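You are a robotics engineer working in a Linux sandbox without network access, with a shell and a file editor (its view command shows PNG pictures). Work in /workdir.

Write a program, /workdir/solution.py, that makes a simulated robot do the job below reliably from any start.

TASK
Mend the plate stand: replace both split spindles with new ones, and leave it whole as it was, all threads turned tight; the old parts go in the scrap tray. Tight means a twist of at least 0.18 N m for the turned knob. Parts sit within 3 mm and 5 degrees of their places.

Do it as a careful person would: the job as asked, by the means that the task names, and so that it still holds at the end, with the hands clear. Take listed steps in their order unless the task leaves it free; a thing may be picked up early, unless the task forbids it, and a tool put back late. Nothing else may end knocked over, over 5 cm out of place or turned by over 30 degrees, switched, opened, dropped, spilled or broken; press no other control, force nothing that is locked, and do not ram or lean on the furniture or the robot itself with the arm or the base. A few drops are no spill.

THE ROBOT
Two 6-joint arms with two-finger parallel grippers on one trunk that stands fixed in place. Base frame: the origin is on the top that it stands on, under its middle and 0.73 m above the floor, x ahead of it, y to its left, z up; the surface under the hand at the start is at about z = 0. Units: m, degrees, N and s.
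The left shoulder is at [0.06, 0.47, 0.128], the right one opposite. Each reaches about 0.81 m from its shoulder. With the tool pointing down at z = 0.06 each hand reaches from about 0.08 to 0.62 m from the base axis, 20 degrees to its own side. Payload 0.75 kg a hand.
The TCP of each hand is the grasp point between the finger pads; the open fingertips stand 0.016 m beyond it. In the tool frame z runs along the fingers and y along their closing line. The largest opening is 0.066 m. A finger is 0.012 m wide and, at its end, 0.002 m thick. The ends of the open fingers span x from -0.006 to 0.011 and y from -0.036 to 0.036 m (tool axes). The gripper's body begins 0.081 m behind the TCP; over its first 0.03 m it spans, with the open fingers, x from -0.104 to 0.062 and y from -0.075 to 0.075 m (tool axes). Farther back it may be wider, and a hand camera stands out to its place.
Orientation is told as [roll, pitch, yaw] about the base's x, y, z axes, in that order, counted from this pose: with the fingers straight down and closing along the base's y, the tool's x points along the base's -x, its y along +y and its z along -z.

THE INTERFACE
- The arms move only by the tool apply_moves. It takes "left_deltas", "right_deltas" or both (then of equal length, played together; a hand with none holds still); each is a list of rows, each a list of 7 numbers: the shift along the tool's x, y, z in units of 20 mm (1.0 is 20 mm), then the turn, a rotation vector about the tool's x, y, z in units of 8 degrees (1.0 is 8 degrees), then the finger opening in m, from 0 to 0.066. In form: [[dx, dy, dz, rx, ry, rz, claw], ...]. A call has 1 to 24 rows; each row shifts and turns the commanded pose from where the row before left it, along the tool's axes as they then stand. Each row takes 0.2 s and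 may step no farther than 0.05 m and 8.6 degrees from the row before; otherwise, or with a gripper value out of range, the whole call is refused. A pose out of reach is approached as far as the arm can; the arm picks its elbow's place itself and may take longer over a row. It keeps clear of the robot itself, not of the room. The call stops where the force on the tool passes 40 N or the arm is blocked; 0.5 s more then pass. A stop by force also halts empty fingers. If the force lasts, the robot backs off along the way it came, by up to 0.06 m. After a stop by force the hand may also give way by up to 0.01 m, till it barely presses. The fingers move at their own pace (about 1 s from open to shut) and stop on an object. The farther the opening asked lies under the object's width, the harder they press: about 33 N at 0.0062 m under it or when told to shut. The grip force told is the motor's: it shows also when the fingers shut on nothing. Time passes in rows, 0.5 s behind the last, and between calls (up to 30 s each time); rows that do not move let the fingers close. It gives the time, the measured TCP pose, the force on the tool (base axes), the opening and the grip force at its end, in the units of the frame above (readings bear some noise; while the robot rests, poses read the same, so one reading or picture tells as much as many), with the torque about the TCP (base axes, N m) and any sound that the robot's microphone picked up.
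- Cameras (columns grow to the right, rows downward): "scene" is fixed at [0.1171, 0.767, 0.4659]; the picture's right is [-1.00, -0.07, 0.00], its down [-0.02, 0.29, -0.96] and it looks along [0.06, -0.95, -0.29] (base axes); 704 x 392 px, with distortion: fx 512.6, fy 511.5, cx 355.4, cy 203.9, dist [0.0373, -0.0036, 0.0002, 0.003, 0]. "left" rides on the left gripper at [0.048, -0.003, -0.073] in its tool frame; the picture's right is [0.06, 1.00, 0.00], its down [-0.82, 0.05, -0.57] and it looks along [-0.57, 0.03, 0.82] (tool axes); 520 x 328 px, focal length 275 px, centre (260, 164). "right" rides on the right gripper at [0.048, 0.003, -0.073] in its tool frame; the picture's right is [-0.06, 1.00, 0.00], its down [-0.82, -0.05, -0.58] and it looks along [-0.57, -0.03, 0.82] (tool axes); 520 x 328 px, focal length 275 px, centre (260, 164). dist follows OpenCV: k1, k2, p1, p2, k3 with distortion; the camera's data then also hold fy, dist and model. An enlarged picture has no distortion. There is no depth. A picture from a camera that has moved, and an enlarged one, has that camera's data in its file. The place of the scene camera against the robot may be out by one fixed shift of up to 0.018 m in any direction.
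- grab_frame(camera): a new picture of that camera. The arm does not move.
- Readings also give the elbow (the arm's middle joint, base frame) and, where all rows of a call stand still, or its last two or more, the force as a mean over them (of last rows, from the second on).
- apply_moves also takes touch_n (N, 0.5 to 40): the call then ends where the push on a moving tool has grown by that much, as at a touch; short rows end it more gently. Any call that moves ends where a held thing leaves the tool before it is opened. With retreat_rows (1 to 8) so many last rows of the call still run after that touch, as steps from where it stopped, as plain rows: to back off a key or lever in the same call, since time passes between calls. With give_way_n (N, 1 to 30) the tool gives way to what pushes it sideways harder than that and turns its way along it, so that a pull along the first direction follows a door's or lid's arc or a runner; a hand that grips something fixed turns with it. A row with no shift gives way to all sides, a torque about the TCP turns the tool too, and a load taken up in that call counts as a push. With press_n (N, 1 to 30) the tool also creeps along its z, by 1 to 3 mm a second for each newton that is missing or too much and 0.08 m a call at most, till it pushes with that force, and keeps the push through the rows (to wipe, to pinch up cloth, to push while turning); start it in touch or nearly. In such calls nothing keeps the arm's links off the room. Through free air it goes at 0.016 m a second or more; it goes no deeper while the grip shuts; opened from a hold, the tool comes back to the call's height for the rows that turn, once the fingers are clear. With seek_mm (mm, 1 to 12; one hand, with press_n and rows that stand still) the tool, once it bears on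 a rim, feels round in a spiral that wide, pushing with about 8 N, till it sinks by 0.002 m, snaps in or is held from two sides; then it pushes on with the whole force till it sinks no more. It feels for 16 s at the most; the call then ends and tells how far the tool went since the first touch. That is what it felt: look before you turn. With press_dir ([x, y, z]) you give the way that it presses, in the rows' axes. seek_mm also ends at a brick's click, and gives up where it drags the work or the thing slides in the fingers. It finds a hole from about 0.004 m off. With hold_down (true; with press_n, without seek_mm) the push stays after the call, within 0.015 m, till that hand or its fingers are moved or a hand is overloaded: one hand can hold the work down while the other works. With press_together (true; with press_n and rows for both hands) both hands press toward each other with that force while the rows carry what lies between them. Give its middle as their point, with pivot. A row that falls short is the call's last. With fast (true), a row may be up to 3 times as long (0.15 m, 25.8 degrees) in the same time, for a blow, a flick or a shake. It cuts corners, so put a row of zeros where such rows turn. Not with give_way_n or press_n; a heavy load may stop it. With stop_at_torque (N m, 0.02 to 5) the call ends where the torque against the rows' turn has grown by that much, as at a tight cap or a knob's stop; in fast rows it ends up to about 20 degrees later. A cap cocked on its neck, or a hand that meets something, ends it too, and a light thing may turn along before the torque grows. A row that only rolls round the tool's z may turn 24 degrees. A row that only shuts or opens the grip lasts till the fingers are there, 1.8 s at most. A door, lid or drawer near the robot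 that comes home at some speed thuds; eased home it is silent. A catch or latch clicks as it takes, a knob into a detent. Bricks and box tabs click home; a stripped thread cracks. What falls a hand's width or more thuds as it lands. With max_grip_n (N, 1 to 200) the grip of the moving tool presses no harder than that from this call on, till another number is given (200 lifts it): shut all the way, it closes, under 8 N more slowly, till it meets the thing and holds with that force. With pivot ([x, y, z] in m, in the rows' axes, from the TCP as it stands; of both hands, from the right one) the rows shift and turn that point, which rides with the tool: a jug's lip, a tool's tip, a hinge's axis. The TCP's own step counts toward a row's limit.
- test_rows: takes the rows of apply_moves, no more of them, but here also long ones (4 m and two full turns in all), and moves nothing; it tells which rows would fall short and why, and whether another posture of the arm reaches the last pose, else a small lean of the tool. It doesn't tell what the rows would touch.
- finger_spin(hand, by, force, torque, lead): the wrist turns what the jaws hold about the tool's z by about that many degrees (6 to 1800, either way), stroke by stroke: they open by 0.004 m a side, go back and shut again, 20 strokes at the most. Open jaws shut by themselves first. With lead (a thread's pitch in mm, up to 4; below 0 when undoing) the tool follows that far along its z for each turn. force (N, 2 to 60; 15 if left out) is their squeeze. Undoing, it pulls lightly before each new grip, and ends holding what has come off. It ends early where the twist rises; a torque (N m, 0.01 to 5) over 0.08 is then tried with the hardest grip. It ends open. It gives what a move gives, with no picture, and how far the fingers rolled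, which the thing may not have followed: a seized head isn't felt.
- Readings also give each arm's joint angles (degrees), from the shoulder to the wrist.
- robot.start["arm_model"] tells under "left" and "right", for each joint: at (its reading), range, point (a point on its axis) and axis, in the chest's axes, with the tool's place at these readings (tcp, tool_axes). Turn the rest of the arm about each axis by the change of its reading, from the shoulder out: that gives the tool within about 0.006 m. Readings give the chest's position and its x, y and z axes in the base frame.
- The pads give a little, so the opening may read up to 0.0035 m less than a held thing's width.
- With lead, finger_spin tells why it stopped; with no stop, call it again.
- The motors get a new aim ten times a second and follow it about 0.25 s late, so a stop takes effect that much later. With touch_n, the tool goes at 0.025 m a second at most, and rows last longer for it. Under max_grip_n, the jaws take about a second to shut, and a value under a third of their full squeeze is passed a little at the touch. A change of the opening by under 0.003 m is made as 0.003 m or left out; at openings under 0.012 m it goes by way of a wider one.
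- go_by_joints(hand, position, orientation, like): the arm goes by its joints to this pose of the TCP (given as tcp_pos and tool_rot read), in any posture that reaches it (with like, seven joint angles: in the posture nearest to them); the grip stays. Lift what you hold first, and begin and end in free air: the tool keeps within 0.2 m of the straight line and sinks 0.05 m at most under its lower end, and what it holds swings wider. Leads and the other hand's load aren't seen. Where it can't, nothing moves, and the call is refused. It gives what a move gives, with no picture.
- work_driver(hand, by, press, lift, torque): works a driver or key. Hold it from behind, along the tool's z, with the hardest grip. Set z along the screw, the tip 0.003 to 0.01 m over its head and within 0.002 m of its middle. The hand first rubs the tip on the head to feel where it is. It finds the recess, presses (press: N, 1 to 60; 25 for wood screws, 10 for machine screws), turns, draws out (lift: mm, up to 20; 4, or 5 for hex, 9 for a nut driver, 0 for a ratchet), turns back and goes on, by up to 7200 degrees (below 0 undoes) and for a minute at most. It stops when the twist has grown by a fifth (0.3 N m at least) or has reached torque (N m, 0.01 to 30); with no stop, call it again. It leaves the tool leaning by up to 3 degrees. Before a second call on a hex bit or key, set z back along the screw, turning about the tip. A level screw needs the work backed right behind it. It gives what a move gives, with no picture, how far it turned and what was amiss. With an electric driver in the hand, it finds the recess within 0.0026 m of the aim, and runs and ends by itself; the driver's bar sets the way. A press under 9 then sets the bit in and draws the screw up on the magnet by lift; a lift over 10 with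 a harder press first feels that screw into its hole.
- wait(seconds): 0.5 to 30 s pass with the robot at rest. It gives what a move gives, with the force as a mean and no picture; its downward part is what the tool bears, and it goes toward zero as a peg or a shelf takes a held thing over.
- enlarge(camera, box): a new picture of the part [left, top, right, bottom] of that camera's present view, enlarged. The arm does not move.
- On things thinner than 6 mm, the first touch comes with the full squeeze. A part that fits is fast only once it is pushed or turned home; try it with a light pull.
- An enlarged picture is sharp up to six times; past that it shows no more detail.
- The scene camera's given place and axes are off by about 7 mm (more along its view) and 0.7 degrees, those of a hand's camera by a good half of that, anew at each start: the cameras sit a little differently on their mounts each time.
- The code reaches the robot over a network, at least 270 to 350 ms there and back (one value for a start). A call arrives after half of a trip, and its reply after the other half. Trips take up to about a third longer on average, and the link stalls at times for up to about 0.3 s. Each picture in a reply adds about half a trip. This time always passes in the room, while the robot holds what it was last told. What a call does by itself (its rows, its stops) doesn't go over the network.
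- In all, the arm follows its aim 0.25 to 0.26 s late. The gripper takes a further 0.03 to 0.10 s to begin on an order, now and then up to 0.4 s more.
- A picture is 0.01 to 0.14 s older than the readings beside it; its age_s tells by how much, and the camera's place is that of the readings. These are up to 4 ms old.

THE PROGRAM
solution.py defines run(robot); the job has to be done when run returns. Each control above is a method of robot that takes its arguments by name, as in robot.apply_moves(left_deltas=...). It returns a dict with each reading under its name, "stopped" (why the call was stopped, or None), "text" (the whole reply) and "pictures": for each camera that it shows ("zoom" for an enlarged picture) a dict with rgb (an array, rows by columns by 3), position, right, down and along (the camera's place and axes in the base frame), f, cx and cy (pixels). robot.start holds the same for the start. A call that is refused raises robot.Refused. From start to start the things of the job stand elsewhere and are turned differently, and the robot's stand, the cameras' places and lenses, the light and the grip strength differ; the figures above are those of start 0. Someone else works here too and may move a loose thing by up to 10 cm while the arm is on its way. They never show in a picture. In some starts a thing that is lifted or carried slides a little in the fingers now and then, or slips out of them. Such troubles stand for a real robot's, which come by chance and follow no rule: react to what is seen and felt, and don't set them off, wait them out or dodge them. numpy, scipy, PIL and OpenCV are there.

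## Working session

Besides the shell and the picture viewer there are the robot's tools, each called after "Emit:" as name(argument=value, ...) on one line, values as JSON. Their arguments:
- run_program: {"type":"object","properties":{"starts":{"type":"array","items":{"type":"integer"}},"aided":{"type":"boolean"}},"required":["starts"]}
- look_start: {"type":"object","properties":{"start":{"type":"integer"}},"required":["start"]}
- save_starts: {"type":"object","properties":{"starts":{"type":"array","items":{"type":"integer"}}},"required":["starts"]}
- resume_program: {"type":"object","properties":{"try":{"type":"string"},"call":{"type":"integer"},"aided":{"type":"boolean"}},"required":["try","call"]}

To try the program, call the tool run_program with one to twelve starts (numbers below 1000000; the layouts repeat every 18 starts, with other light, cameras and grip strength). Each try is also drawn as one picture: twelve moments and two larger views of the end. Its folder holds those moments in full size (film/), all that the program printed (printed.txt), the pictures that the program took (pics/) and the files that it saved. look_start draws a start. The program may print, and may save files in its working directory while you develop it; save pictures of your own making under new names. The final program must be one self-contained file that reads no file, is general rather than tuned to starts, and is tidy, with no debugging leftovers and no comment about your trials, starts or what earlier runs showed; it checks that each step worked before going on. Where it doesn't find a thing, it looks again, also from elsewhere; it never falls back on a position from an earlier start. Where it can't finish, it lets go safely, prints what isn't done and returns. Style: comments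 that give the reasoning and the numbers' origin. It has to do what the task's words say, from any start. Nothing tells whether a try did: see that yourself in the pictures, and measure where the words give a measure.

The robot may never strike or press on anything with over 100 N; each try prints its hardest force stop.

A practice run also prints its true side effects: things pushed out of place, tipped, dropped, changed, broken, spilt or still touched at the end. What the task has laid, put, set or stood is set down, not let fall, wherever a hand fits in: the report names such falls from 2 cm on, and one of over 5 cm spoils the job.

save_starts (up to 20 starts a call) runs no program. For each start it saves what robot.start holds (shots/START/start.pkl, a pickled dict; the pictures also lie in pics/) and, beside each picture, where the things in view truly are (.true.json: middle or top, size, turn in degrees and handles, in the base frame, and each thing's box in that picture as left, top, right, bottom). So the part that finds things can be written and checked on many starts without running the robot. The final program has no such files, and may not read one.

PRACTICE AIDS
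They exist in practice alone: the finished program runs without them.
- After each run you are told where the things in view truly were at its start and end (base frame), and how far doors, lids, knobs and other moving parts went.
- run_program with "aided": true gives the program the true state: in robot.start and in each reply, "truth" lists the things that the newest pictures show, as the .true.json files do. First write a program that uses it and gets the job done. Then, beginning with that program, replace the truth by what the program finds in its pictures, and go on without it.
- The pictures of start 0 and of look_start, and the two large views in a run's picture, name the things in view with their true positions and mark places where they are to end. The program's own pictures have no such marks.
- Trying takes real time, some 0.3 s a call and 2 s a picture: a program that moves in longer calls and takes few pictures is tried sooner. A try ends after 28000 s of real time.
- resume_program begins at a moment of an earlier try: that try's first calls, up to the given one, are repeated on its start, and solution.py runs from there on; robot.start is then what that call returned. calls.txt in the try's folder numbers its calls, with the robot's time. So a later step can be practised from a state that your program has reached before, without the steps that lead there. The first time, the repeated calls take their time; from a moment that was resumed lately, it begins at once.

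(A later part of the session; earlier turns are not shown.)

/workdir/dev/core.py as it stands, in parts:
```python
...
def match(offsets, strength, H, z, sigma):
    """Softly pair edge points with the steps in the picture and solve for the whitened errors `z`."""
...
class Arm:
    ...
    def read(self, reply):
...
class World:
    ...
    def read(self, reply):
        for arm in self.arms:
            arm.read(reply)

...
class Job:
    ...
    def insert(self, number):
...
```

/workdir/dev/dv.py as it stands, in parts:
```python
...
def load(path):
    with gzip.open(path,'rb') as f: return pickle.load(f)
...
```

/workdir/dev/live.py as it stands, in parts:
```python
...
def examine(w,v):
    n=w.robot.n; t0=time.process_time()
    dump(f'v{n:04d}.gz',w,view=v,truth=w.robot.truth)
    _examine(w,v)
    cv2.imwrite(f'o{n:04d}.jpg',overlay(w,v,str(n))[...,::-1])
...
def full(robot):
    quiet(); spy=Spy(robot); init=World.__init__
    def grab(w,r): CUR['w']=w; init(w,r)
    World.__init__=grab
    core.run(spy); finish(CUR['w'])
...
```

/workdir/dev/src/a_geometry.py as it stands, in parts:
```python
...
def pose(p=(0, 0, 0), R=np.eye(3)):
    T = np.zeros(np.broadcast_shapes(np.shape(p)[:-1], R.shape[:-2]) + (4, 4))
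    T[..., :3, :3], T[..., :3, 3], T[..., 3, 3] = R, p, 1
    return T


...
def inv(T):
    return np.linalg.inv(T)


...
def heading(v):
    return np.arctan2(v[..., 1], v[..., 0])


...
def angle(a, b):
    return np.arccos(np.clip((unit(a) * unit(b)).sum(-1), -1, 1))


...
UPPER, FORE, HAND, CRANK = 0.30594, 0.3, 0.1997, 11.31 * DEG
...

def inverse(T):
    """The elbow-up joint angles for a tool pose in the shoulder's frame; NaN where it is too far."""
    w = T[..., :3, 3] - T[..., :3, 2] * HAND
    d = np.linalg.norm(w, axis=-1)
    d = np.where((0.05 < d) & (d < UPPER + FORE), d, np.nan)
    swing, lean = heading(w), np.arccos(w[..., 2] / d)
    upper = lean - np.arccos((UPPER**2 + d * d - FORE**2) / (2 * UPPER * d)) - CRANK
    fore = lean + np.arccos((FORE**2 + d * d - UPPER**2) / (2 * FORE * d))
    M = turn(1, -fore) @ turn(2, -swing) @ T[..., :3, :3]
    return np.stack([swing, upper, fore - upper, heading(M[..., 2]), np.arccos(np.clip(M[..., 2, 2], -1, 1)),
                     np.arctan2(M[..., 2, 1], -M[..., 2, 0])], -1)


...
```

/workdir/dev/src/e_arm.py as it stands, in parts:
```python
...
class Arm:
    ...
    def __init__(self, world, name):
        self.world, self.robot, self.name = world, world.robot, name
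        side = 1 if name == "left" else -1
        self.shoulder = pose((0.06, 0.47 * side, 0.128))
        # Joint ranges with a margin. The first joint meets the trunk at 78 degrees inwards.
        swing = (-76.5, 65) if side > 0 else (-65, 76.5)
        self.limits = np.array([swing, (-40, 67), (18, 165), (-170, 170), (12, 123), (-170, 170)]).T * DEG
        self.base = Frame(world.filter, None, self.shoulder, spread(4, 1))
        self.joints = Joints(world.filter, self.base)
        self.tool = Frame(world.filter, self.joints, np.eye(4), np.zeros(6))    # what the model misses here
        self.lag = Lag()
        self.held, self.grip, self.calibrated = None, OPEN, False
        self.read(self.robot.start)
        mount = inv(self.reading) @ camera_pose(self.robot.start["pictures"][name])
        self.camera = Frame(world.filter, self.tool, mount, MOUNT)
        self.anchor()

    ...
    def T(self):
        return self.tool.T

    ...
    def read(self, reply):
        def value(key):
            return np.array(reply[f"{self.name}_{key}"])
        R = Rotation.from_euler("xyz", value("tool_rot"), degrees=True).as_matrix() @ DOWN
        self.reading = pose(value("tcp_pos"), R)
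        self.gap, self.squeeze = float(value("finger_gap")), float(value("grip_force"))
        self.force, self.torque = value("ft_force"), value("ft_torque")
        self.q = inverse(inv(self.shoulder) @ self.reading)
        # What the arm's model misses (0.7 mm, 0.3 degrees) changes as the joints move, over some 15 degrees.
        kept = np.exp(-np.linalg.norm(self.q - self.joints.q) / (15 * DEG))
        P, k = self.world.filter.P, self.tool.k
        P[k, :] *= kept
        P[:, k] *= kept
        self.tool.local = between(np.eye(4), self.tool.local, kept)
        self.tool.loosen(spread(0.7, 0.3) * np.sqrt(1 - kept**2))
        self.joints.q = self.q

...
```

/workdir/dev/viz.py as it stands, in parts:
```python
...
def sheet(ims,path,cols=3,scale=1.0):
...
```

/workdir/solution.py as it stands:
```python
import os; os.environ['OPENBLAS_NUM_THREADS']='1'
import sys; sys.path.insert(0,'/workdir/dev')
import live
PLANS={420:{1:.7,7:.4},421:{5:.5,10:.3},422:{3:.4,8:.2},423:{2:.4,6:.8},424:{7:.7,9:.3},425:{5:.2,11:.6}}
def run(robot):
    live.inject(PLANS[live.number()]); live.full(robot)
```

```bash
cd /workdir; cat > dev/src/_head.txt <<'EOF'
"""Mend the plate stand: unscrew its two knobs, lift the top rail off, lay the two split spindles in the
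scrap tray, put the new ones in, put the rail back and screw the knobs on tight.

All things are found in the pictures by their shapes and colours, and are followed from picture to picture
by one filter that also learns the errors of the arms and cameras. One hand works while the other lends its
camera for a view from the side. Each step checks its outcome and can be begun again after a mishap.
"""
EOF
cat > dev/build.py <<'EOF'
import glob,sys,re
def core(): return open('/workdir/dev/src/_head.txt').read()+''.join(open(f).read() for f in sorted(glob.glob('/workdir/dev/src/*.py')))
def final():
    return ''.join(l for l in core().splitlines(True) if not re.match(r'\s*LOG\(',l))
if __name__=='__main__':
    open('/workdir/dev/core.py','w').write(core())
    open('/workdir/dev/final.py','w').write(final())
    compile(final(),'final','exec')
    assert 'LOG' not in final()
    if 'ship' in sys.argv: open('/workdir/solution.py','w').write(final())
EOF
python3 dev/build.py; awk 'length>125' dev/final.py | wc -l; python3 -m pyflakes dev/final.py 2>&1 | head; for s in 420 421 422; do echo == $s; grep -n -A14 INJECT runs/046_start$s/log.txt | cut -c1-200 | head -70; done
```

```text
11
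python3.13: No module named pyflakes
== 420
30:#105 INJECT drop knob [326.04 162.64 121.17]
31-   #106 291.3 left  [0.3248, 0.1681, 0.1243] F [0.5, -1.7, 3.1] [0.04, 0.1, 0.03] gap 0.0394 0.1 ['heard: thud']
32-#107 TROUBLE unscrew the knob slipped out of the left hand
33-Traceback (most recent call last):
34-  File "/workdir/dev/live.py", line 59, in trav
35-    arm.send([[0]*7]*3)
36-    ~~~~~~~~^^^^^^^^^^^
37-  File "/workdir/dev/core.py", line 907, in send
38-    self.world.check_grips()
39-    ~~~~~~~~~~~~~~~~~~~~~~^^
40-  File "/workdir/dev/core.py", line 1145, in check_grips
41-    raise Slipped(f"the {thing.name} slipped out of the {arm.name} hand")
42-core.Slipped: the knob slipped out of the left hand
43-#113 reconsider knob True [0.33 0.32 0.32] 0.133
44-#114 reconsider knob True [0.2  0.19 0.19] 0.131
--
94:#351 INJECT drop new spindle [175.4   39.11 165.74]
95-#353 TROUBLE insert the new spindle slipped out of the left hand
96-Traceback (most recent call last):
97-  File "/workdir/dev/live.py", line 59, in trav
98-    arm.send([[0]*7]*3)
99-    ~~~~~~~~^^^^^^^^^^^
100-  File "/workdir/dev/core.py", line 907, in send
101-    self.world.check_grips()
102-    ~~~~~~~~~~~~~~~~~~~~~~^^
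103-  File "/workdir/dev/core.py", line 1145, in check_grips
104-    raise Slipped(f"the {thing.name} slipped out of the {arm.name} hand")
105-core.Slipped: the new spindle slipped out of the left hand
106-#360 reconsider new spindle True [0.12 0.08 0.08] 0.192
107-#361 reconsider new spindle True [0.19 0.16 0.12] 0.192
108-#383 reconsider new spindle True [0.06] 0.18
== 421
43:#210 INJECT drop old spindle [ 368.03 -122.65  214.92]
44-#212 TROUBLE scrap the old spindle slipped out of the right hand
45-Traceback (most recent call last):
46-  File "/workdir/dev/live.py", line 59, in trav
47-    arm.send([[0]*7]*3)
48-    ~~~~~~~~^^^^^^^^^^^
49-  File "/workdir/dev/core.py", line 907, in send
50-    self.world.check_grips()
51-    ~~~~~~~~~~~~~~~~~~~~~~^^
52-  File "/workdir/dev/core.py", line 1145, in check_grips
53-    raise Slipped(f"the {thing.name} slipped out of the {arm.name} hand")
54-core.Slipped: the old spindle slipped out of the right hand
55-#220 reconsider old spindle True [0.31 0.3  0.24] 0.288
56-#221 reconsider old spindle True [0.41 0.34 0.18] 0.282
57-#228 reconsider old spindle True [0.35 0.35 0.32 0.31 0.31 0.19] 0.006
== 422
46:#203 INJECT drop top rail [ 400.17 -251.35  202.41]
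47-   #204 510.9 right  [0.4056, -0.2414, 0.2142] F [4.4, 5.1, 0.8] [0.06, -0.06, -0.05] gap 0.0371 0.1 ['heard: thud']
48-#205 TROUBLE put_aside the top rail slipped out of the right hand
49-Traceback (most recent call last):
50-  File "/workdir/dev/live.py", line 59, in trav
51-    arm.send([[0]*7]*3)
52-    ~~~~~~~~^^^^^^^^^^^
53-  File "/workdir/dev/core.py", line 907, in send
54-    self.world.check_grips()
55-    ~~~~~~~~~~~~~~~~~~~~~~^^
56-  File "/workdir/dev/core.py", line 1145, in check_grips
57-    raise Slipped(f"the {thing.name} slipped out of the {arm.name} hand")
58-core.Slipped: the top rail slipped out of the right hand
59-#215 reconsider top rail True [0.29 0.28 0.22] 0.2
60-#216 reconsider plate stand False [0.38 0.39 0.39 0.39 0.38 0.03] 0.0
--
103:#361 INJECT drop new spindle [182.49  42.84 116.77]
104-#363 still held? 0.007
105-#367 vantage 200 1.0 [ 0.4   0.9  -0.16] 0.61
106-#372 reconsider leaflet False [0.14 0.08 0.06 0.04] 0.003
107-#372 side 0.4
108-#373 vantage 200 1.0 [-0.68  0.3  -0.67] 0.587
109-#378 reconsider new spindle False [0.5  0.33 0.31] 0.017
110-#378 side 0.501
111-#388 land 0 [ 6.31 -4.85 25.82] [ 6.99 -6.34 25.92]
112-#389 down [ 7.86 -9.71 25.82]
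113-#393 reconsider leaflet True [-0.] 0.414
114-#393 side 0.508
115-   #403 982.6 left  [0.2894, 0.032, 0.1862] F [2.0, -1.7, 2.7] [-0.05, -0.11, -0.02] gap 0.0078 29.9 ['stopped in row 1 (left hand): the force on the tool passed its limit at 40 N (the readings ar
116-#403 land 1 [ 2.52 -2.86 24.03] [ 7.67 -5.03 24.04]
117-#404 down [ 6.81 -2.77 23.95]
```

View /workdir/runs/046_start421/film.png

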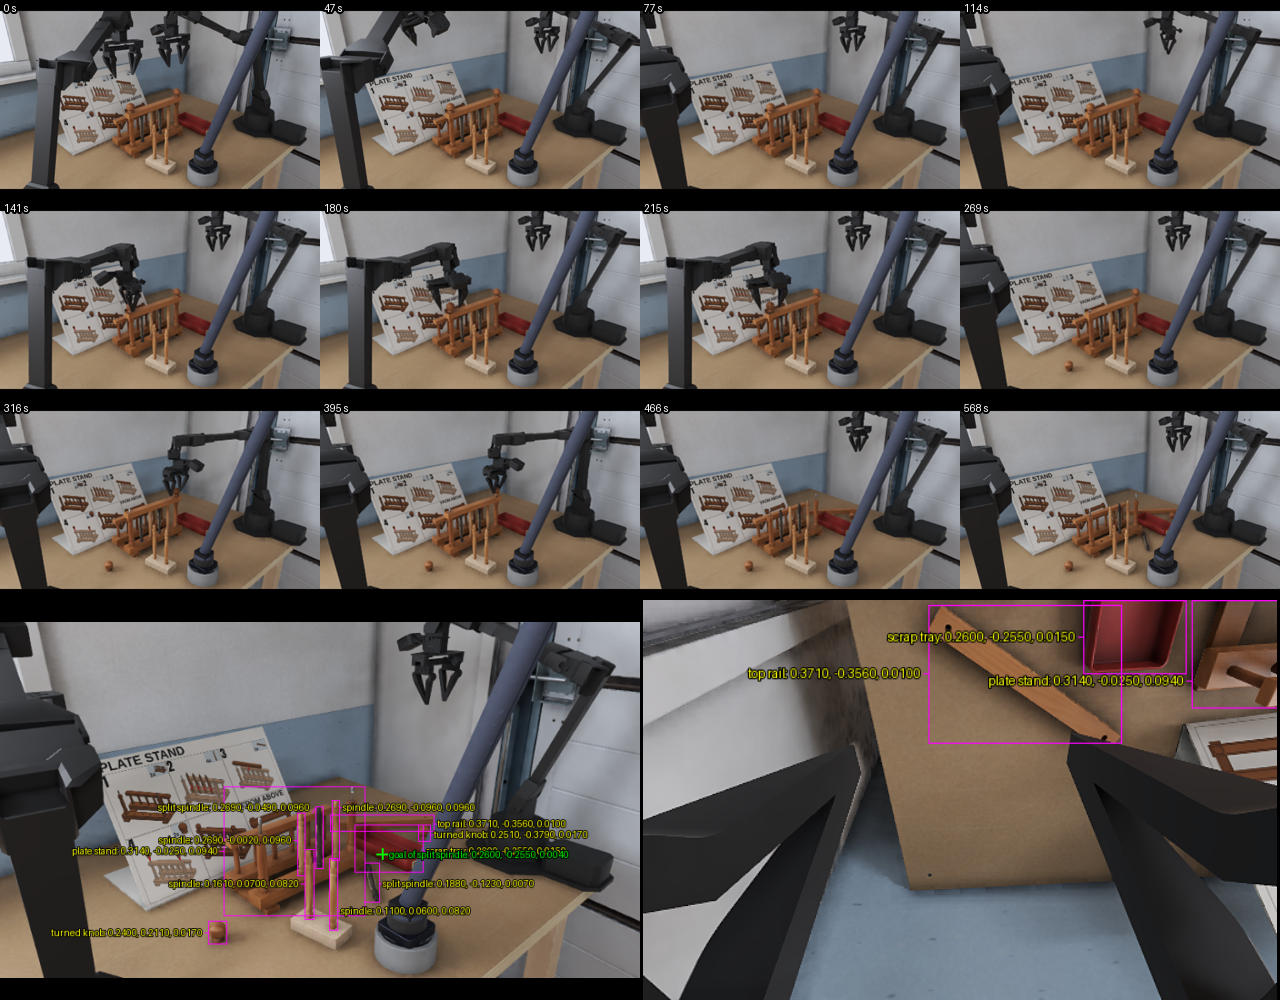

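```bash
cd /workdir; python3 dev/build.py ship; sed -i 's/^\(\s*\)_, T, sight, near = max(options/\1_, T, sight, near = max(options/' solution.py; head -20 solution.py
```

```text
"""Mend the plate stand: unscrew its two knobs, lift the top rail off, lay the two split spindles in the
scrap tray, put the new ones in, put the rail back and screw the knobs on tight.

All things are found in the pictures by their shapes and colours, and are followed from picture to picture
by one filter that also learns the errors of the arms and cameras. One hand works while the other lends its
camera for a view from the side. Each step checks its outcome and can be begun again after a mishap.
"""
import contextlib
import itertools

import cv2
import numpy as np
from scipy.spatial.transform import Rotation

MM, DEG = 0.001, np.pi / 180
X, Y, Z = np.eye(3)


class Trouble(Exception):
    """A step did not work. It is tried again a few times, from a new look at things."""
```

Emit:
run_program(starts=[501,502])

```text
start 501: the program crashed; ended at 1311 s after 688 calls; force stops 0; side effects: plates rail is still touched; picture: runs/047_start501/film.png
truly, at the start (base frame, m): plate stand middle [0.242, -0.032, 0.094], turned -121.0 degrees; top rail middle [0.203, -0.009, 0.166], turned -121.0 degrees; spindle middle [0.215, 0.011, 0.096], turned -121.0 degrees; spindle middle [0.309, 0.205, 0.082], turned 15.0 degrees; spindle middle [0.168, -0.07, 0.096], turned -121.0 degrees; turned knob middle [0.263, 0.092, 0.193], turned -121.0 degrees; turned knob middle [0.144, -0.111, 0.193], turned -121.0 degrees; split spindle middle [0.239, 0.051, 0.096], turned -121.0 degrees; split spindle middle [0.192, -0.03, 0.096], turned -121.0 degrees; spindle block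 middle [0.283, 0.203, 0.011], turned -85.0 degrees; scrap tray middle [0.26, -0.255, 0.015], turned -90.0 degrees; plate stand leaflet middle [0.53, -0.078, 0.133], turned -99.0 degrees
truly, at the end (base frame, m): plate stand middle [0.267, -0.038, 0.094], turned -115.0 degrees; top rail middle [0.255, 0.041, 0.199], turned -115.0 degrees; spindle middle [0.216, -0.041, 0.096], turned -100.0 degrees; spindle middle [0.236, 0.002, 0.096], turned -108.0 degrees; spindle middle [0.256, 0.045, 0.096], turned 15.0 degrees; spindle middle [0.197, -0.083, 0.096], turned -115.0 degrees; turned knob middle [0.139, 0.227, 0.017], turned 167.0 degrees; split spindle middle [0.256, -0.255, 0.01], turned 82.0 degrees; split spindle middle [0.255, -0.27, 0.019], turned 121.0 degrees; plate stand leaflet middle [0.53, -0.078, 0.133], turned -99.0 degrees; scrap tray middle [0.26, -0.255, 0.015], turned -90.0 degrees; spindle block middle [0.284, 0.203, 0.011], turned -84.0 degrees
  r = _umath_linalg.det(a, signature=signature)
Stopped: SVD did not converge. Not done: put the top rail back; screw the first knob on tight; screw the second knob on tight; slide the stand back, if it was moved.
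Traceback (most recent call last):
  File "solution.py", line 1982, in run
    job.leave()
    ~~~~~~~~~^^
  File "solution.py", line 1963, in leave
    arm.withdraw()
    ~~~~~~~~~~~~^^
  File "solution.py", line 1031, in withdraw
    if min(apart(self.T, T)[0] for T in places) > 0.04:
       ~~~^^^^^^^^^^^^^^^^^^^^^^^^^^^^^^^^^^^^^
  File "solution.py", line 1031, in <genexpr>
    if min(apart(self.T, T)[0] for T in places) > 0.04:
           ~~~~~^^^^^^^^^^^
  File "solution.py", line 95, in apart
    return np.linalg.norm(A[:3, 3] - B[:3, 3]), np.linalg.norm(rotvec(A[:3, :3].T @ B[:3, :3]))
                                                               ~~~~~~^^^^^^^^^^^^^^^^^^^^^^^^^
  File "solution.py", line 46, in rotvec
    return Rotation.from_matrix(R).as_rotvec()
           ~~~~~~~~~~~~~~~~~~~~^^^
  File "scipy/spatial/transform/_rotation.pyx", line 1159, in scipy.spatial.transform._rotation.Rotation.from_matrix
numpy.linalg.LinAlgError: SVD did not converge

start 502: the program ran to its end; ended at 1361 s after 679 calls; force stops 0; side effects: none; picture: runs/047_start502/film.png
truly, at the start (base frame, m): plate stand middle [0.203, -0.075, 0.094], turned -93.0 degrees; top rail middle [0.158, -0.072, 0.166], turned -93.0 degrees; spindle middle [0.316, 0.129, 0.082], turned -101.0 degrees; spindle middle [0.159, -0.049, 0.096], turned -93.0 degrees; spindle middle [0.367, 0.119, 0.082], turned -1.0 degrees; spindle middle [0.154, -0.143, 0.096], turned -93.0 degrees; turned knob middle [0.165, 0.046, 0.193], turned -93.0 degrees; turned knob middle [0.151, -0.19, 0.193], turned -93.0 degrees; split spindle middle [0.162, -0.002, 0.096], turned -93.0 degrees; split spindle middle [0.156, -0.096, 0.096], turned -93.0 degrees; scrap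 tray top [0.388, -0.143, 0.004], turned 28.0 degrees; spindle block middle [0.342, 0.124, 0.011], turned -101.0 degrees; scrap tray middle [0.388, -0.143, 0.015], turned 28.0 degrees; plate stand leaflet middle [0.615, -0.174, 0.133], turned -90.0 degrees
truly, at the end (base frame, m): plate stand middle [0.204, -0.065, 0.094], turned -95.0 degrees; top rail middle [0.159, -0.061, 0.166], turned -95.0 degrees; spindle middle [0.157, -0.084, 0.096], turned 10.0 degrees; spindle middle [0.161, -0.038, 0.096], turned -95.0 degrees; spindle middle [0.165, 0.009, 0.096], turned -1.0 degrees; spindle middle [0.152, -0.132, 0.096], turned -95.0 degrees; turned knob middle [0.169, 0.056, 0.193], turned -169.0 degrees; turned knob middle [0.148, -0.179, 0.193], turned -106.0 degrees; split spindle middle [0.387, -0.146, 0.01], turned 16.0 degrees; split spindle middle [0.374, -0.148, 0.02], turned 60.0 degrees; scrap tray top [0.388, -0.143, 0.004], turned 28.0 degrees
```

```bash
cd /workdir; tail -45 runs/047_start501/calls.txt | cut -c1-220; ls runs/047_start501/pics | tail -12
```

```text
644 1248.6 s apply_moves
645 1249.6 s apply_moves
646 1250.7 s apply_moves
647 1251.8 s apply_moves
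648 1252.8 s apply_moves
649 1253.8 s apply_moves
650 1254.9 s apply_moves
651 1256.0 s apply_moves
652 1257.0 s apply_moves
653 1258.5 s apply_moves
654 1259.7 s apply_moves
655 1260.8 s apply_moves
656 1261.8 s apply_moves
657 1262.1 s grab_frame
658 1263.2 s grab_frame
659 1264.9 s apply_moves
660 1266.0 s apply_moves
661 1267.0 s apply_moves
662 1268.1 s apply_moves
663 1269.2 s apply_moves
664 1270.2 s apply_moves
665 1271.3 s apply_moves
666 1272.3 s apply_moves
667 1273.4 s apply_moves
668 1274.8 s apply_moves
669 1275.8 s apply_moves
670 1276.2 s grab_frame
671 1277.4 s grab_frame
672 1279.0 s apply_moves
673 1281.2 s apply_moves
674 1283.5 s apply_moves
675 1284.7 s apply_moves
676 1285.8 s apply_moves
677 1286.8 s apply_moves
678 1287.1 s grab_frame
679 1288.8 s apply_moves
680 1296.0 s apply_moves
681 1302.1 s apply_moves
682 1304.4 s apply_moves
683 1305.4 s apply_moves
684 1306.5 s apply_moves
685 1306.8 s grab_frame
686 1307.8 s grab_frame
687 1309.4 s apply_moves
688 1310.5 s apply_moves
711_right.json
711_right.png
723_left.json
723_left.png
724_right.json
724_right.png
731_right.json
731_right.png
738_left.json
738_left.png
739_right.json
739_right.png
```

View /workdir/runs/047_start501/film.png

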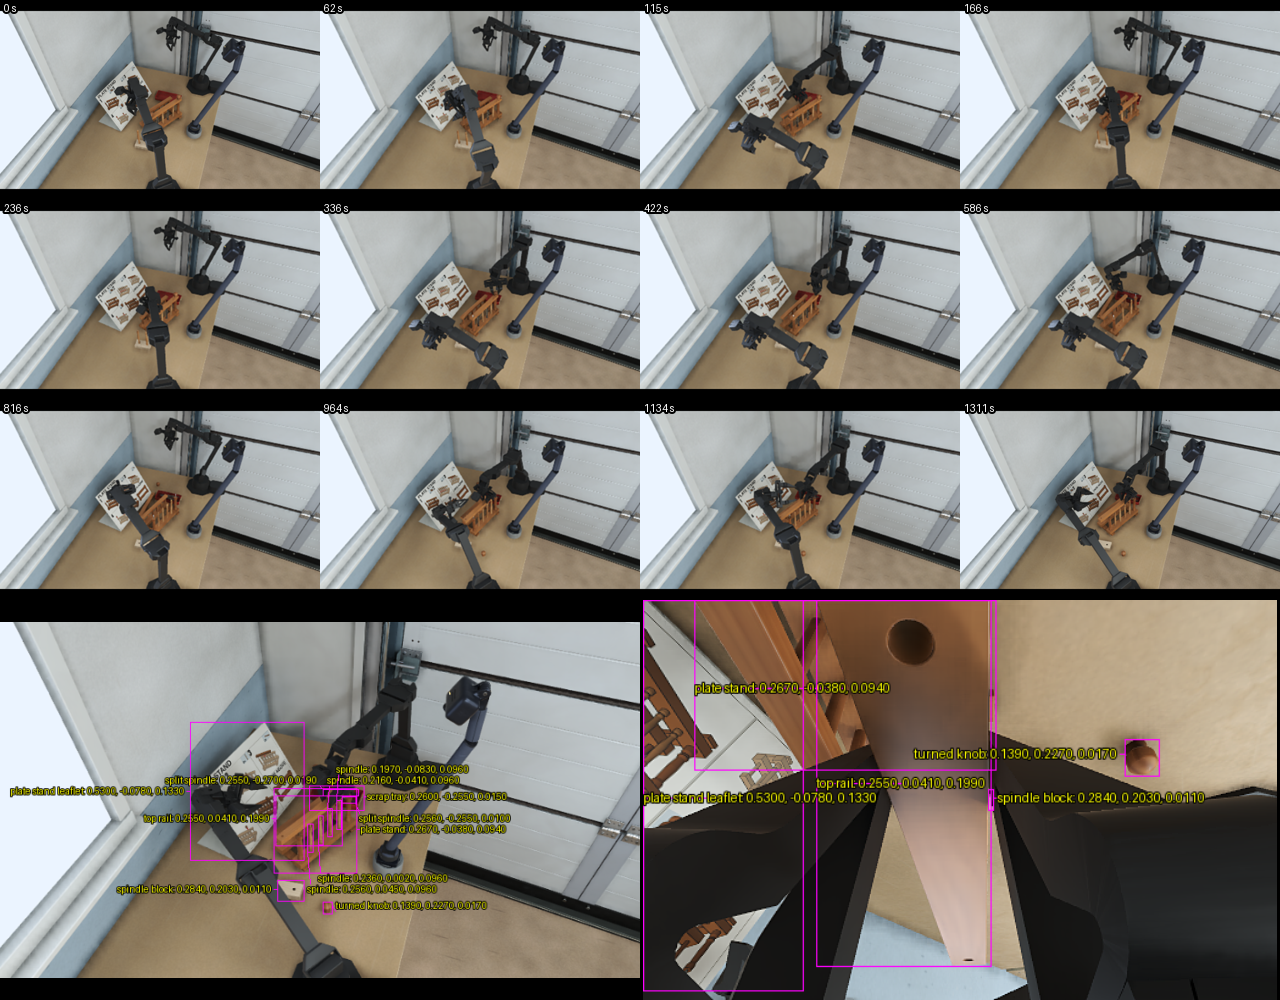

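```bash
cd /workdir; export OPENBLAS_NUM_THREADS=1; cat dev/viz.py | head -30; ls runs/047_start501/pics | grep png | tr '\n' ' '; grep -c . runs/047_start501/calls.txt; grep grab runs/047_start501/calls.txt | awk '{printf "%s:%s ",$1,$2}'
```

```text
import numpy as np, cv2, pickle, glob
def load(run):
    return pickle.load(open(glob.glob(f'/workdir/runs/{run}/data.pkl')[0],'rb'))
def sheet(ims,path,cols=3,scale=1.0):
    ims=[cv2.resize(i,None,fx=scale,fy=scale,interpolation=cv2.INTER_CUBIC if scale>1 else cv2.INTER_AREA) if scale!=1 else i for i in ims]
    h=max(i.shape[0] for i in ims); w=max(i.shape[1] for i in ims); rows=-(-len(ims)//cols)
    W=np.zeros((rows*h,cols*w,3),np.uint8)
    for k,i in enumerate(ims):
        if i.ndim==2: i=np.dstack([i]*3)
        W[k//cols*h:k//cols*h+i.shape[0],k%cols*w:k%cols*w+i.shape[1]]=i
    cv2.imwrite(path,W[...,::-1])
000_left.png 000_right.png 000_scene.png 004_left.png 005_scene.png 012_right.png 020_left.png 030_right.png 038_right.png 042_right.png 050_right.png 059_left.png 063_left.png 070_left.png 076_left.png 082_left.png 088_left.png 095_left.png 101_left.png 107_left.png 114_left.png 121_left.png 126_left.png 132_left.png 139_left.png 147_right.png 150_right.png 157_right.png 164_right.png 171_right.png 178_right.png 183_right.png 189_right.png 194_right.png 201_right.png 207_right.png 213_right.png 218_right.png 225_right.png 230_right.png 233_right.png 244_right.png 251_right.png 256_right.png 259_right.png 270_right.png 277_right.png 284_right.png 287_right.png 298_right.png 307_right.png 314_left.png 317_left.png 323_left.png 330_right.png 331_left.png 343_right.png 344_left.png 347_right.png 348_left.png 359_left.png 362_left.png 368_left.png 375_right.png 376_left.png 388_right.png 389_left.png 392_right.png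 393_left.png 404_right.png 407_right.png 423_left.png 424_scene.png 431_right.png 434_right.png 444_right.png 450_left.png 451_right.png 458_left.png 459_right.png 463_left.png 464_right.png 477_left.png 478_right.png 487_left.png 488_right.png 500_left.png 501_right.png 507_left.png 508_right.png 515_left.png 517_right.png 529_left.png 530_right.png 542_left.png 543_right.png 553_left.png 554_right.png 568_right.png 574_left.png 575_right.png 590_left.png 591_right.png 595_left.png 596_right.png 600_left.png 601_right.png 613_left.png 614_right.png 623_left.png 624_right.png 638_left.png 639_right.png 649_left.png 650_right.png 655_left.png 656_right.png 670_left.png 671_right.png 677_left.png 678_right.png 682_left.png 683_right.png 694_left.png 695_right.png 710_left.png 711_right.png 723_left.png 724_right.png 731_right.png 738_left.png 739_right.png 688
3:14.8 4:25.1 9:46.0 15:66.0 22:93.0 28:113.1 31:116.3 38:126.8 45:144.2 48:147.6 54:159.8 59:171.1 64:182.5 69:194.0 75:206.4 80:218.1 85:229.1 91:241.6 97:254.0 102:263.4 107:278.6 113:286.4 120:303.3 123:306.7 129:319.1 136:332.5 142:344.9 148:357.5 153:368.6 158:379.9 163:391.1 169:403.5 175:415.9 180:425.2 185:442.5 191:450.7 196:464.1 199:467.5 209:489.0 215:497.0 220:510.3 223:513.3 233:535.0 240:547.2 246:563.1 249:566.3 259:587.8 268:611.3 274:631.1 277:634.2 283:646.1 289:661.5 290:662.4 302:675.4 303:676.2 306:679.4 307:680.2 317:708.6 320:711.6 326:724.2 332:738.5 333:739.4 345:752.6 346:753.4 349:756.9 350:757.7 360:783.2 363:786.4 378:816.1 379:820.6 386:843.1 389:846.4 398:866.7 404:883.6 405:884.7 412:892.4 413:893.8 417:897.7 418:899.2 430:921.6 431:922.6 440:932.5 441:933.7 453:946.4 454:947.5 460:955.4 461:956.4 468:964.1 469:965.3 481:978.2 482:979.2 494:1011.8 495:1013.0 504:1022.6 505:1023.9 519:1041.3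 525:1057.8 526:1059.0 540:1073.9 541:1075.2 545:1088.8 546:1090.7 550:1106.1 551:1107.4 563:1121.6 564:1122.5 572:1143.1 573:1144.3 587:1159.2 588:1160.6 598:1178.5 599:1182.5 603:1194.1 604:1195.9 618:1211.2 619:1212.2 625:1218.7 626:1219.8 630:1223.9 631:1224.9 642:1245.9 643:1247.1 657:1262.1 658:1263.2 670:1276.2 671:1277.4 678:1287.1 685:1306.8 686:1307.8 
```

```bash
cd /workdir; export OPENBLAS_NUM_THREADS=1; cat > dev/ps.py <<'EOF'
import sys,glob,cv2,os
sys.path.insert(0,'/workdir/dev')
from viz import sheet
run,cols,sc=sys.argv[1],int(sys.argv[2]),float(sys.argv[3]); a,b=map(int,sys.argv[4].split('-'))
fs=[f for f in sorted(glob.glob(f'/workdir/runs/{run}/pics/*.png'),key=lambda f:int(os.path.basename(f).split('_')[0])) if a<=int(os.path.basename(f).split('_')[0])<=b]
ims=[]
for f in fs:
    im=cv2.resize(cv2.imread(f)[...,::-1].copy(),(520,328)); cv2.putText(im,os.path.basename(f)[:-4],(5,25),0,.9,(255,255,0),2); ims.append(im)
sheet(ims,'/workdir/pics/s.jpg',cols,sc)
EOF
python3 dev/ps.py 047_start501 4 0.8 404-488
```

```text
(no output)
```

View /workdir/pics/s.jpg

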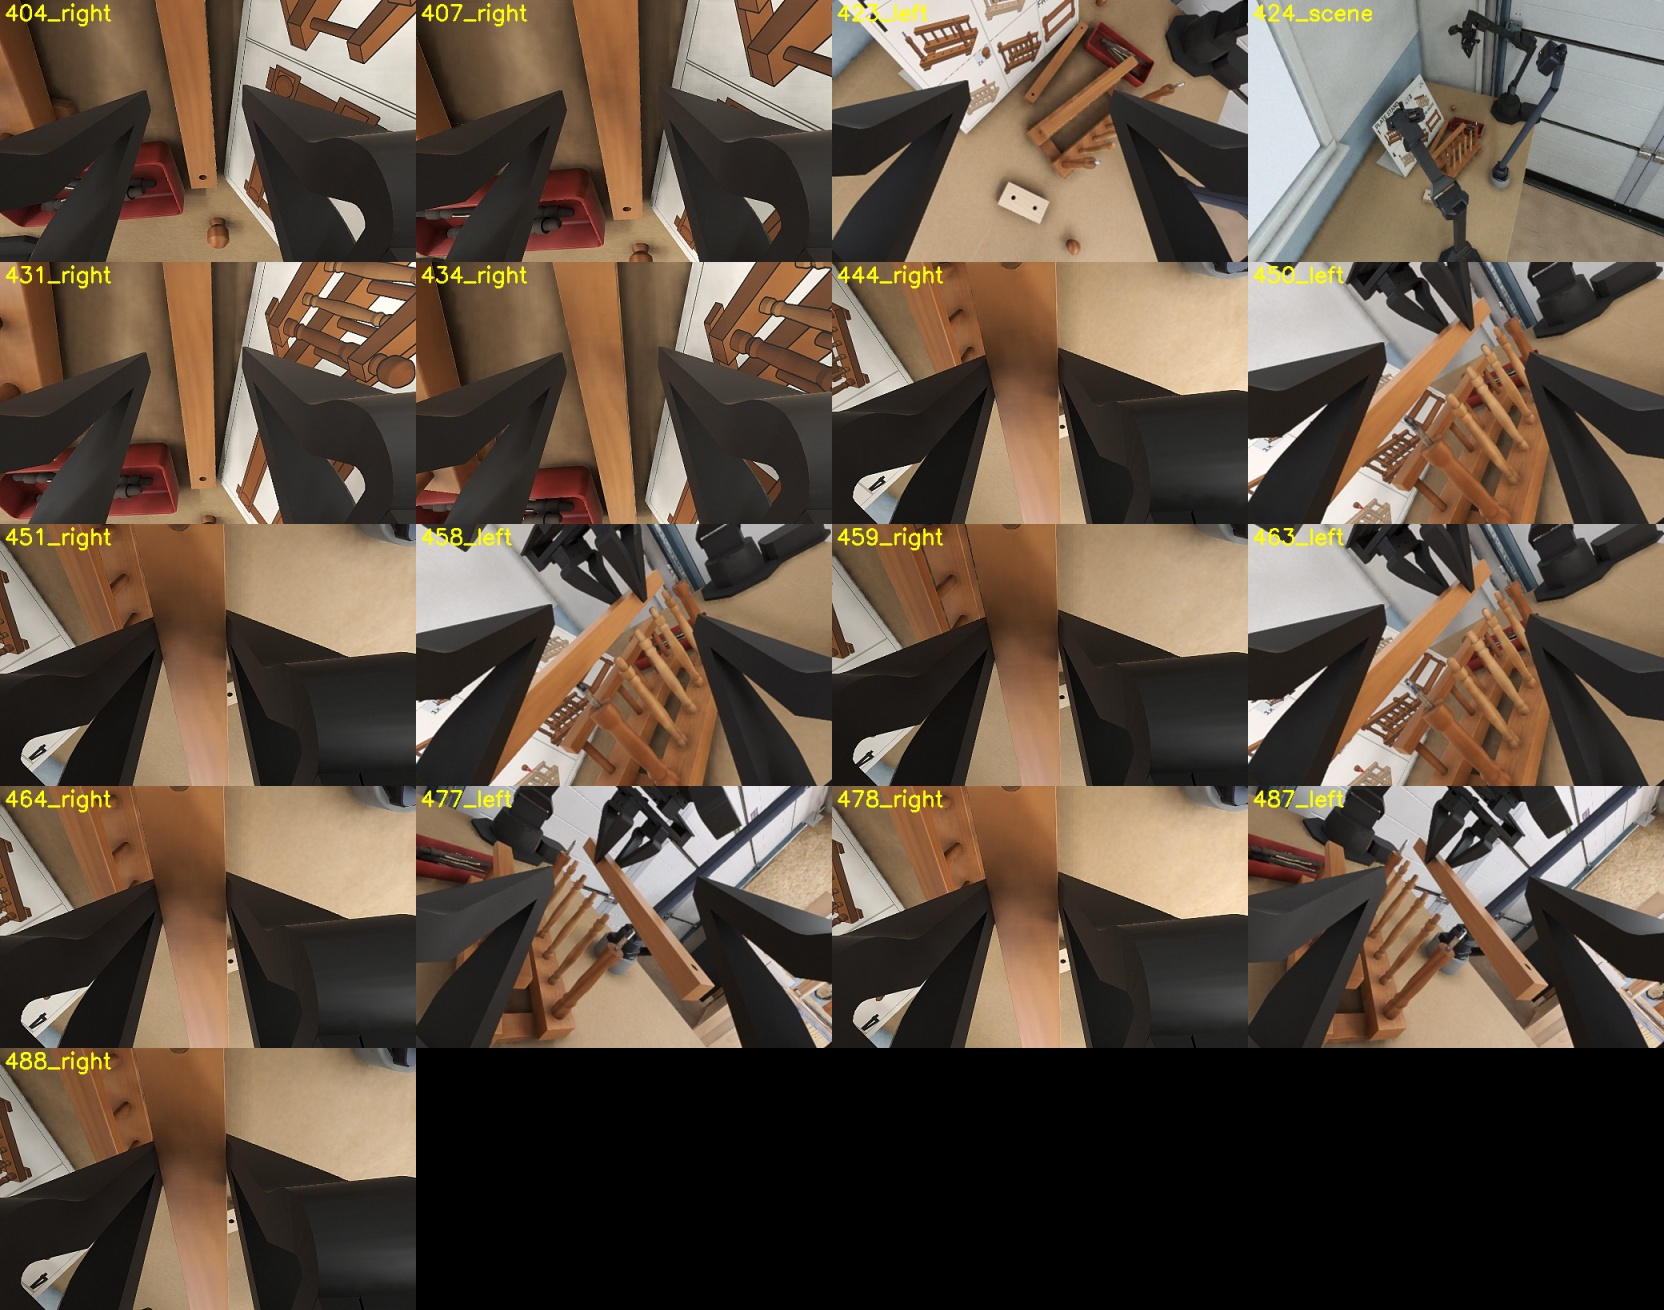

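```bash
cd /workdir; for r in 047_start501 047_start502 046_start421 043_start305; do echo $r; ls -l --time-style=full-iso runs/$r/pics/*.png | sort -k7 | awk '{print substr($7,1,8), $9}' | sed 's/runs.*pics.//' | awk 'NR%15==1' | tr '\n' ' '; echo; done; nproc; uptime; cat runs/047_start501/printed.txt | head -5; ls runs/047_start501
```

```text
047_start501
00:00:00 000_left.png 00:00:00 082_left.png 00:00:00 178_right.png 00:00:00 270_right.png 00:00:00 359_left.png 00:00:00 444_right.png 00:00:00 515_left.png 00:00:00 600_left.png 00:00:00 678_right.png 
047_start502
00:00:00 000_left.png 00:00:00 092_left.png 00:00:00 192_right.png 00:00:00 281_right.png 00:00:00 368_right.png 00:00:00 444_right.png 00:00:00 507_left.png 00:00:00 593_left.png 00:00:00 696_right.png 
046_start421
00:00:00 000_left.png 00:00:00 085_left.png 00:00:00 177_right.png 00:00:00 270_left.png 
043_start305
00:00:00 000_left.png 00:00:00 089_left.png 00:00:00 186_right.png 00:00:00 285_right.png 00:00:00 375_right.png 00:00:00 449_left.png 00:00:00 534_right.png 00:00:00 593_left.png 00:00:00 669_right.png 00:00:00 714_left.png 00:00:00 786_left.png 00:00:00 902_right.png 
2
 05:00:57 up 11:18,  0 users,  load average: 0.24, 0.25, 0.20
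numpy/linalg/_linalg.py:2431: RuntimeWarning: invalid value encountered in det
  r = _umath_linalg.det(a, signature=signature)
Stopped: SVD did not converge. Not done: put the top rail back; screw the first knob on tight; screw the second knob on tight; slide the stand back, if it was moved.
Traceback (most recent call last):
calls.txt
film
film.png
pics
printed.txt
solution.py
```

```bash
cd /workdir; export OPENBLAS_NUM_THREADS=1; sed -n 360,380p runs/047_start501/calls.txt; python3 - <<'EOF'
import cv2,numpy as np
ims=[cv2.resize(cv2.imread(f'/workdir/runs/047_start501/pics/{n}.png'),None,fx=1.6,fy=1.6) for n in ('233_right','244_right','251_right','423_left')]
cv2.imwrite('/workdir/pics/s.jpg',np.vstack([np.hstack(ims[:2]),np.hstack(ims[2:])]))
EOF
```

```text
360 783.2 s grab_frame
361 785.0 s apply_moves
362 786.0 s apply_moves
363 786.4 s grab_frame
364 788.4 s apply_moves
365 789.4 s apply_moves
366 790.5 s apply_moves
367 792.1 s apply_moves
368 794.8 s apply_moves
369 796.2 s apply_moves
370 797.7 s apply_moves
371 799.9 s apply_moves
372 804.4 s apply_moves
373 805.9 s apply_moves
374 812.0 s apply_moves
375 813.6 s apply_moves
376 814.7 s apply_moves
377 815.7 s apply_moves
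378 816.1 s grab_frame
379 820.6 s grab_frame
380 833.1 s apply_moves
```

View /workdir/pics/s.jpg

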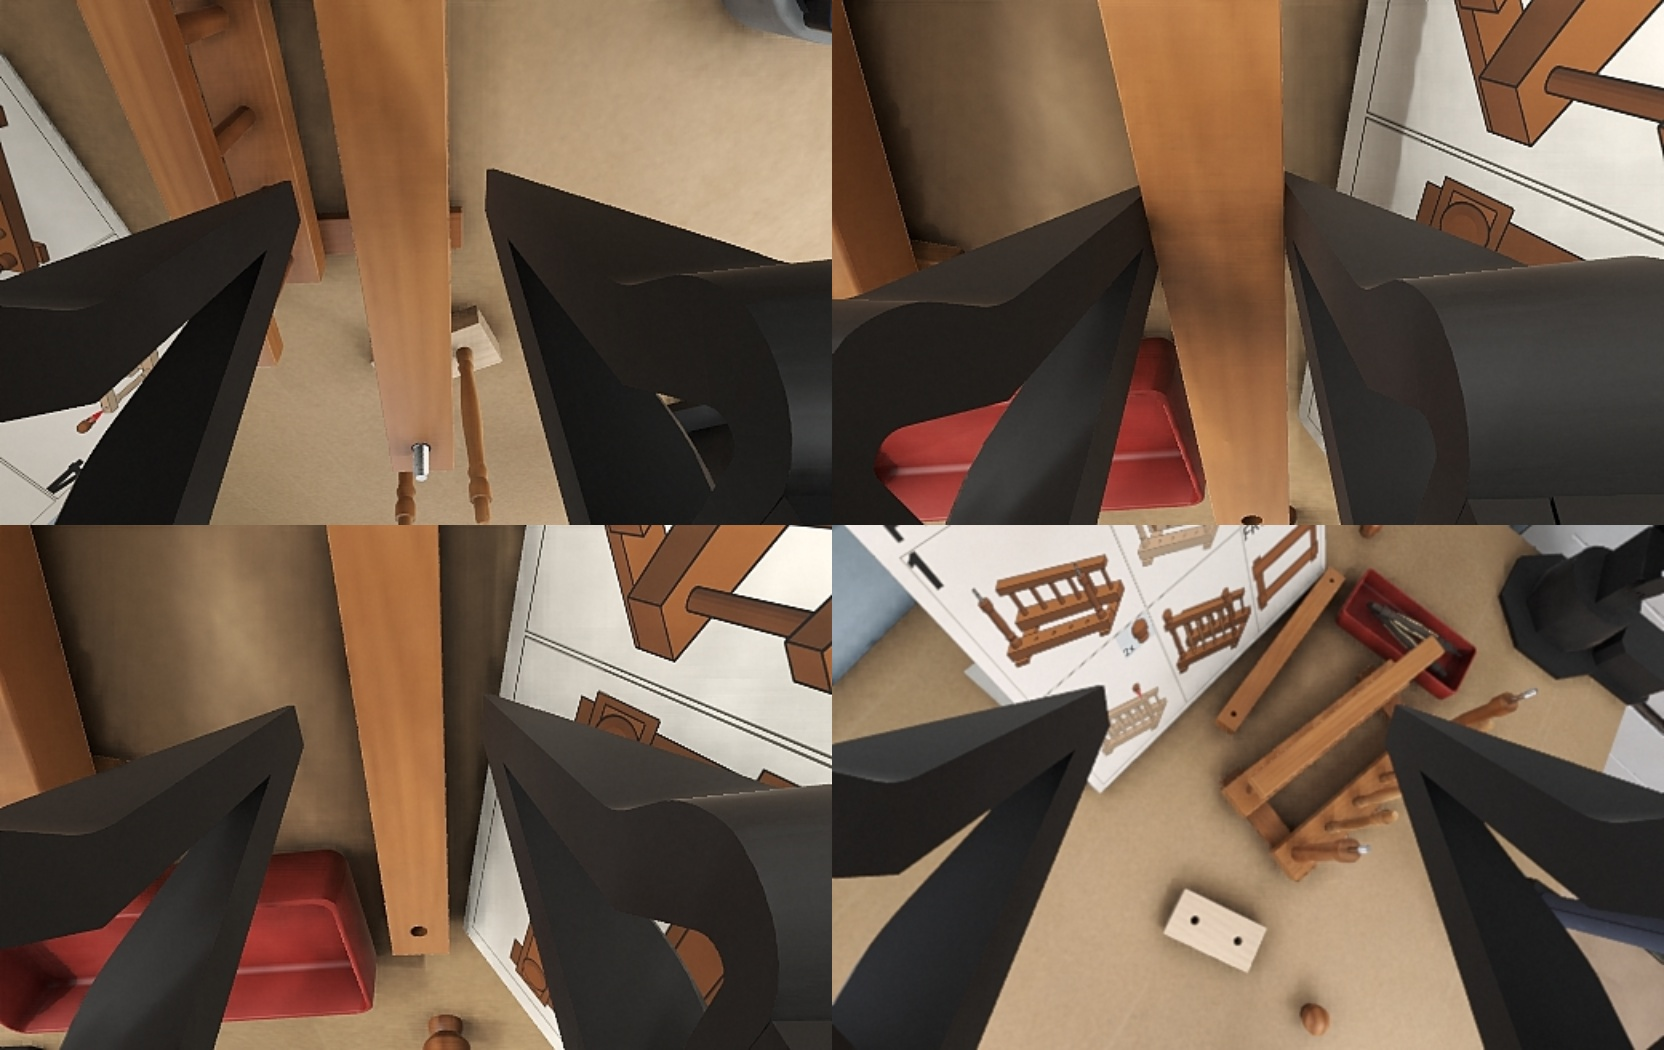

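```bash
cd /workdir/dev; cat > t50.py <<'EOF'
from dv import *
builtins.LOG=lambda *a:None
t0=time.time(); c0=time.process_time()
for f in sorted(glob.glob('/workdir/runs/046_start421/v*.gz'))[3:15]:
    w,n,m=load(f); w.examine(m['view'])
print(time.time()-t0,time.process_time()-c0)
EOF
OPENBLAS_NUM_THREADS=1 python3 t50.py; (unset OPENBLAS_NUM_THREADS; python3 t50.py; python3 t50.py & python3 t50.py; wait); env | grep -i thread
```

```text
9.540290355682373 9.458666494000001
11.323673963546753 19.867812658
29.99493408203125 28.97474288
30.282619953155518 30.268892768999997
```

```bash
cd /workdir; python3 - <<'EOF'
import re
p='dev/src/a_geometry.py'; s=open(p).read()
s=s.replace('''import itertools

import cv2
import numpy as np
from scipy.spatial.transform import Rotation
''','''import itertools
import os

os.environ.setdefault("OPENBLAS_NUM_THREADS", "1")      # the matrices are small: more threads only slow them

import cv2
import numpy as np
from scipy.spatial.transform import Rotation
''')
s=s.replace('''def inverse(T):
    """The elbow-up joint angles for a tool pose in the shoulder's frame; NaN where it is too far."""
    w = T[..., :3, 3] - T[..., :3, 2] * HAND
    d = np.linalg.norm(w, axis=-1)
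    d = np.where((0.05 < d) & (d < UPPER + FORE), d, np.nan)
    swing, lean = heading(w), np.arccos(w[..., 2] / d)
''','''def inverse(T):
    """The elbow-up joint angles for a tool pose in the shoulder's frame. For a pose that is too far
    they are those of the straight arm, which lie outside the elbow's range."""
    w = T[..., :3, 3] - T[..., :3, 2] * HAND
    d = np.clip(np.linalg.norm(w, axis=-1), 0.05, UPPER + FORE - 1e-6)
    swing, lean = heading(w), angle(w, Z)
''')
open(p,'w').write(s)
EOF
grep -n "nan" dev/src/*.py
```

```text
dev/src/e_arm.py:101:        return np.nan_to_num(np.minimum(read - self.limits[0], self.limits[1] - read).min(-1), nan=-1)
dev/src/f_world.py:134:            return np.nan
dev/src/g_job.py:48:        q, least = np.nan_to_num(arm.solve(tools)), np.array([1.5, 4]) * MM
dev/src/g_job.py:353:        if np.isnan(q).all():
dev/src/g_job.py:355:        return holds[np.nanargmin(abs(q[:, 5] + way * STROKE / 2))]
dev/src/g_job.py:419:            q = np.nan_to_num(arm.solve(self.stand.T @ seats @ inv(knob.local)), nan=9)
```

```bash
cd /workdir; python3 - <<'EOF'
p='dev/src/a_geometry.py'; s=open(p).read()
s=s.replace('''def inverse(T):
    """The elbow-up joint angles for a tool pose in the shoulder's frame. For a pose that is too far
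    they are those of the straight arm, which lie outside the elbow's range."""
    w = T[..., :3, 3] - T[..., :3, 2] * HAND
    d = np.clip(np.linalg.norm(w, axis=-1), 0.05, UPPER + FORE - 1e-6)
''','''def inverse(T, beyond=np.nan):
    """The elbow-up joint angles for a tool pose in the shoulder's frame. Where the wrist would be too
    far from the shoulder, it is taken to be `beyond` away; by default the angles are NaN then."""
    w = T[..., :3, 3] - T[..., :3, 2] * HAND
    d = np.linalg.norm(w, axis=-1)
    d = np.where((0.05 < d) & (d < UPPER + FORE), d, beyond)
''')
open(p,'w').write(s)
p='dev/src/e_arm.py'; s=open(p).read()
s=s.replace("self.q = inverse(inv(self.shoulder) @ self.reading)","self.q = inverse(inv(self.shoulder) @ self.reading, UPPER + FORE - 1e-6)")
s=s.replace("(-40, 67), (18, 165)","(-40, 67), (28, 165)")
s=s.replace("# Joint ranges with a margin. The first joint meets the trunk at 78 degrees inwards.","# Joint ranges with a margin. The first joint meets the trunk at 78 degrees inwards, and the\n        # elbow is kept well off straight, where its angle can't be told from the tool's pose.")
open(p,'w').write(s)
EOF
python3 dev/build.py
cat > dev/plain.py <<'EOF'
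import os; os.environ['OPENBLAS_NUM_THREADS']='1'
import sys; print('numpy' in sys.modules); sys.path.insert(0,'/workdir/dev')
import live
def run(robot): live.full(robot)
EOF
cp dev/plain.py solution.py
```

```text
(no output)
```

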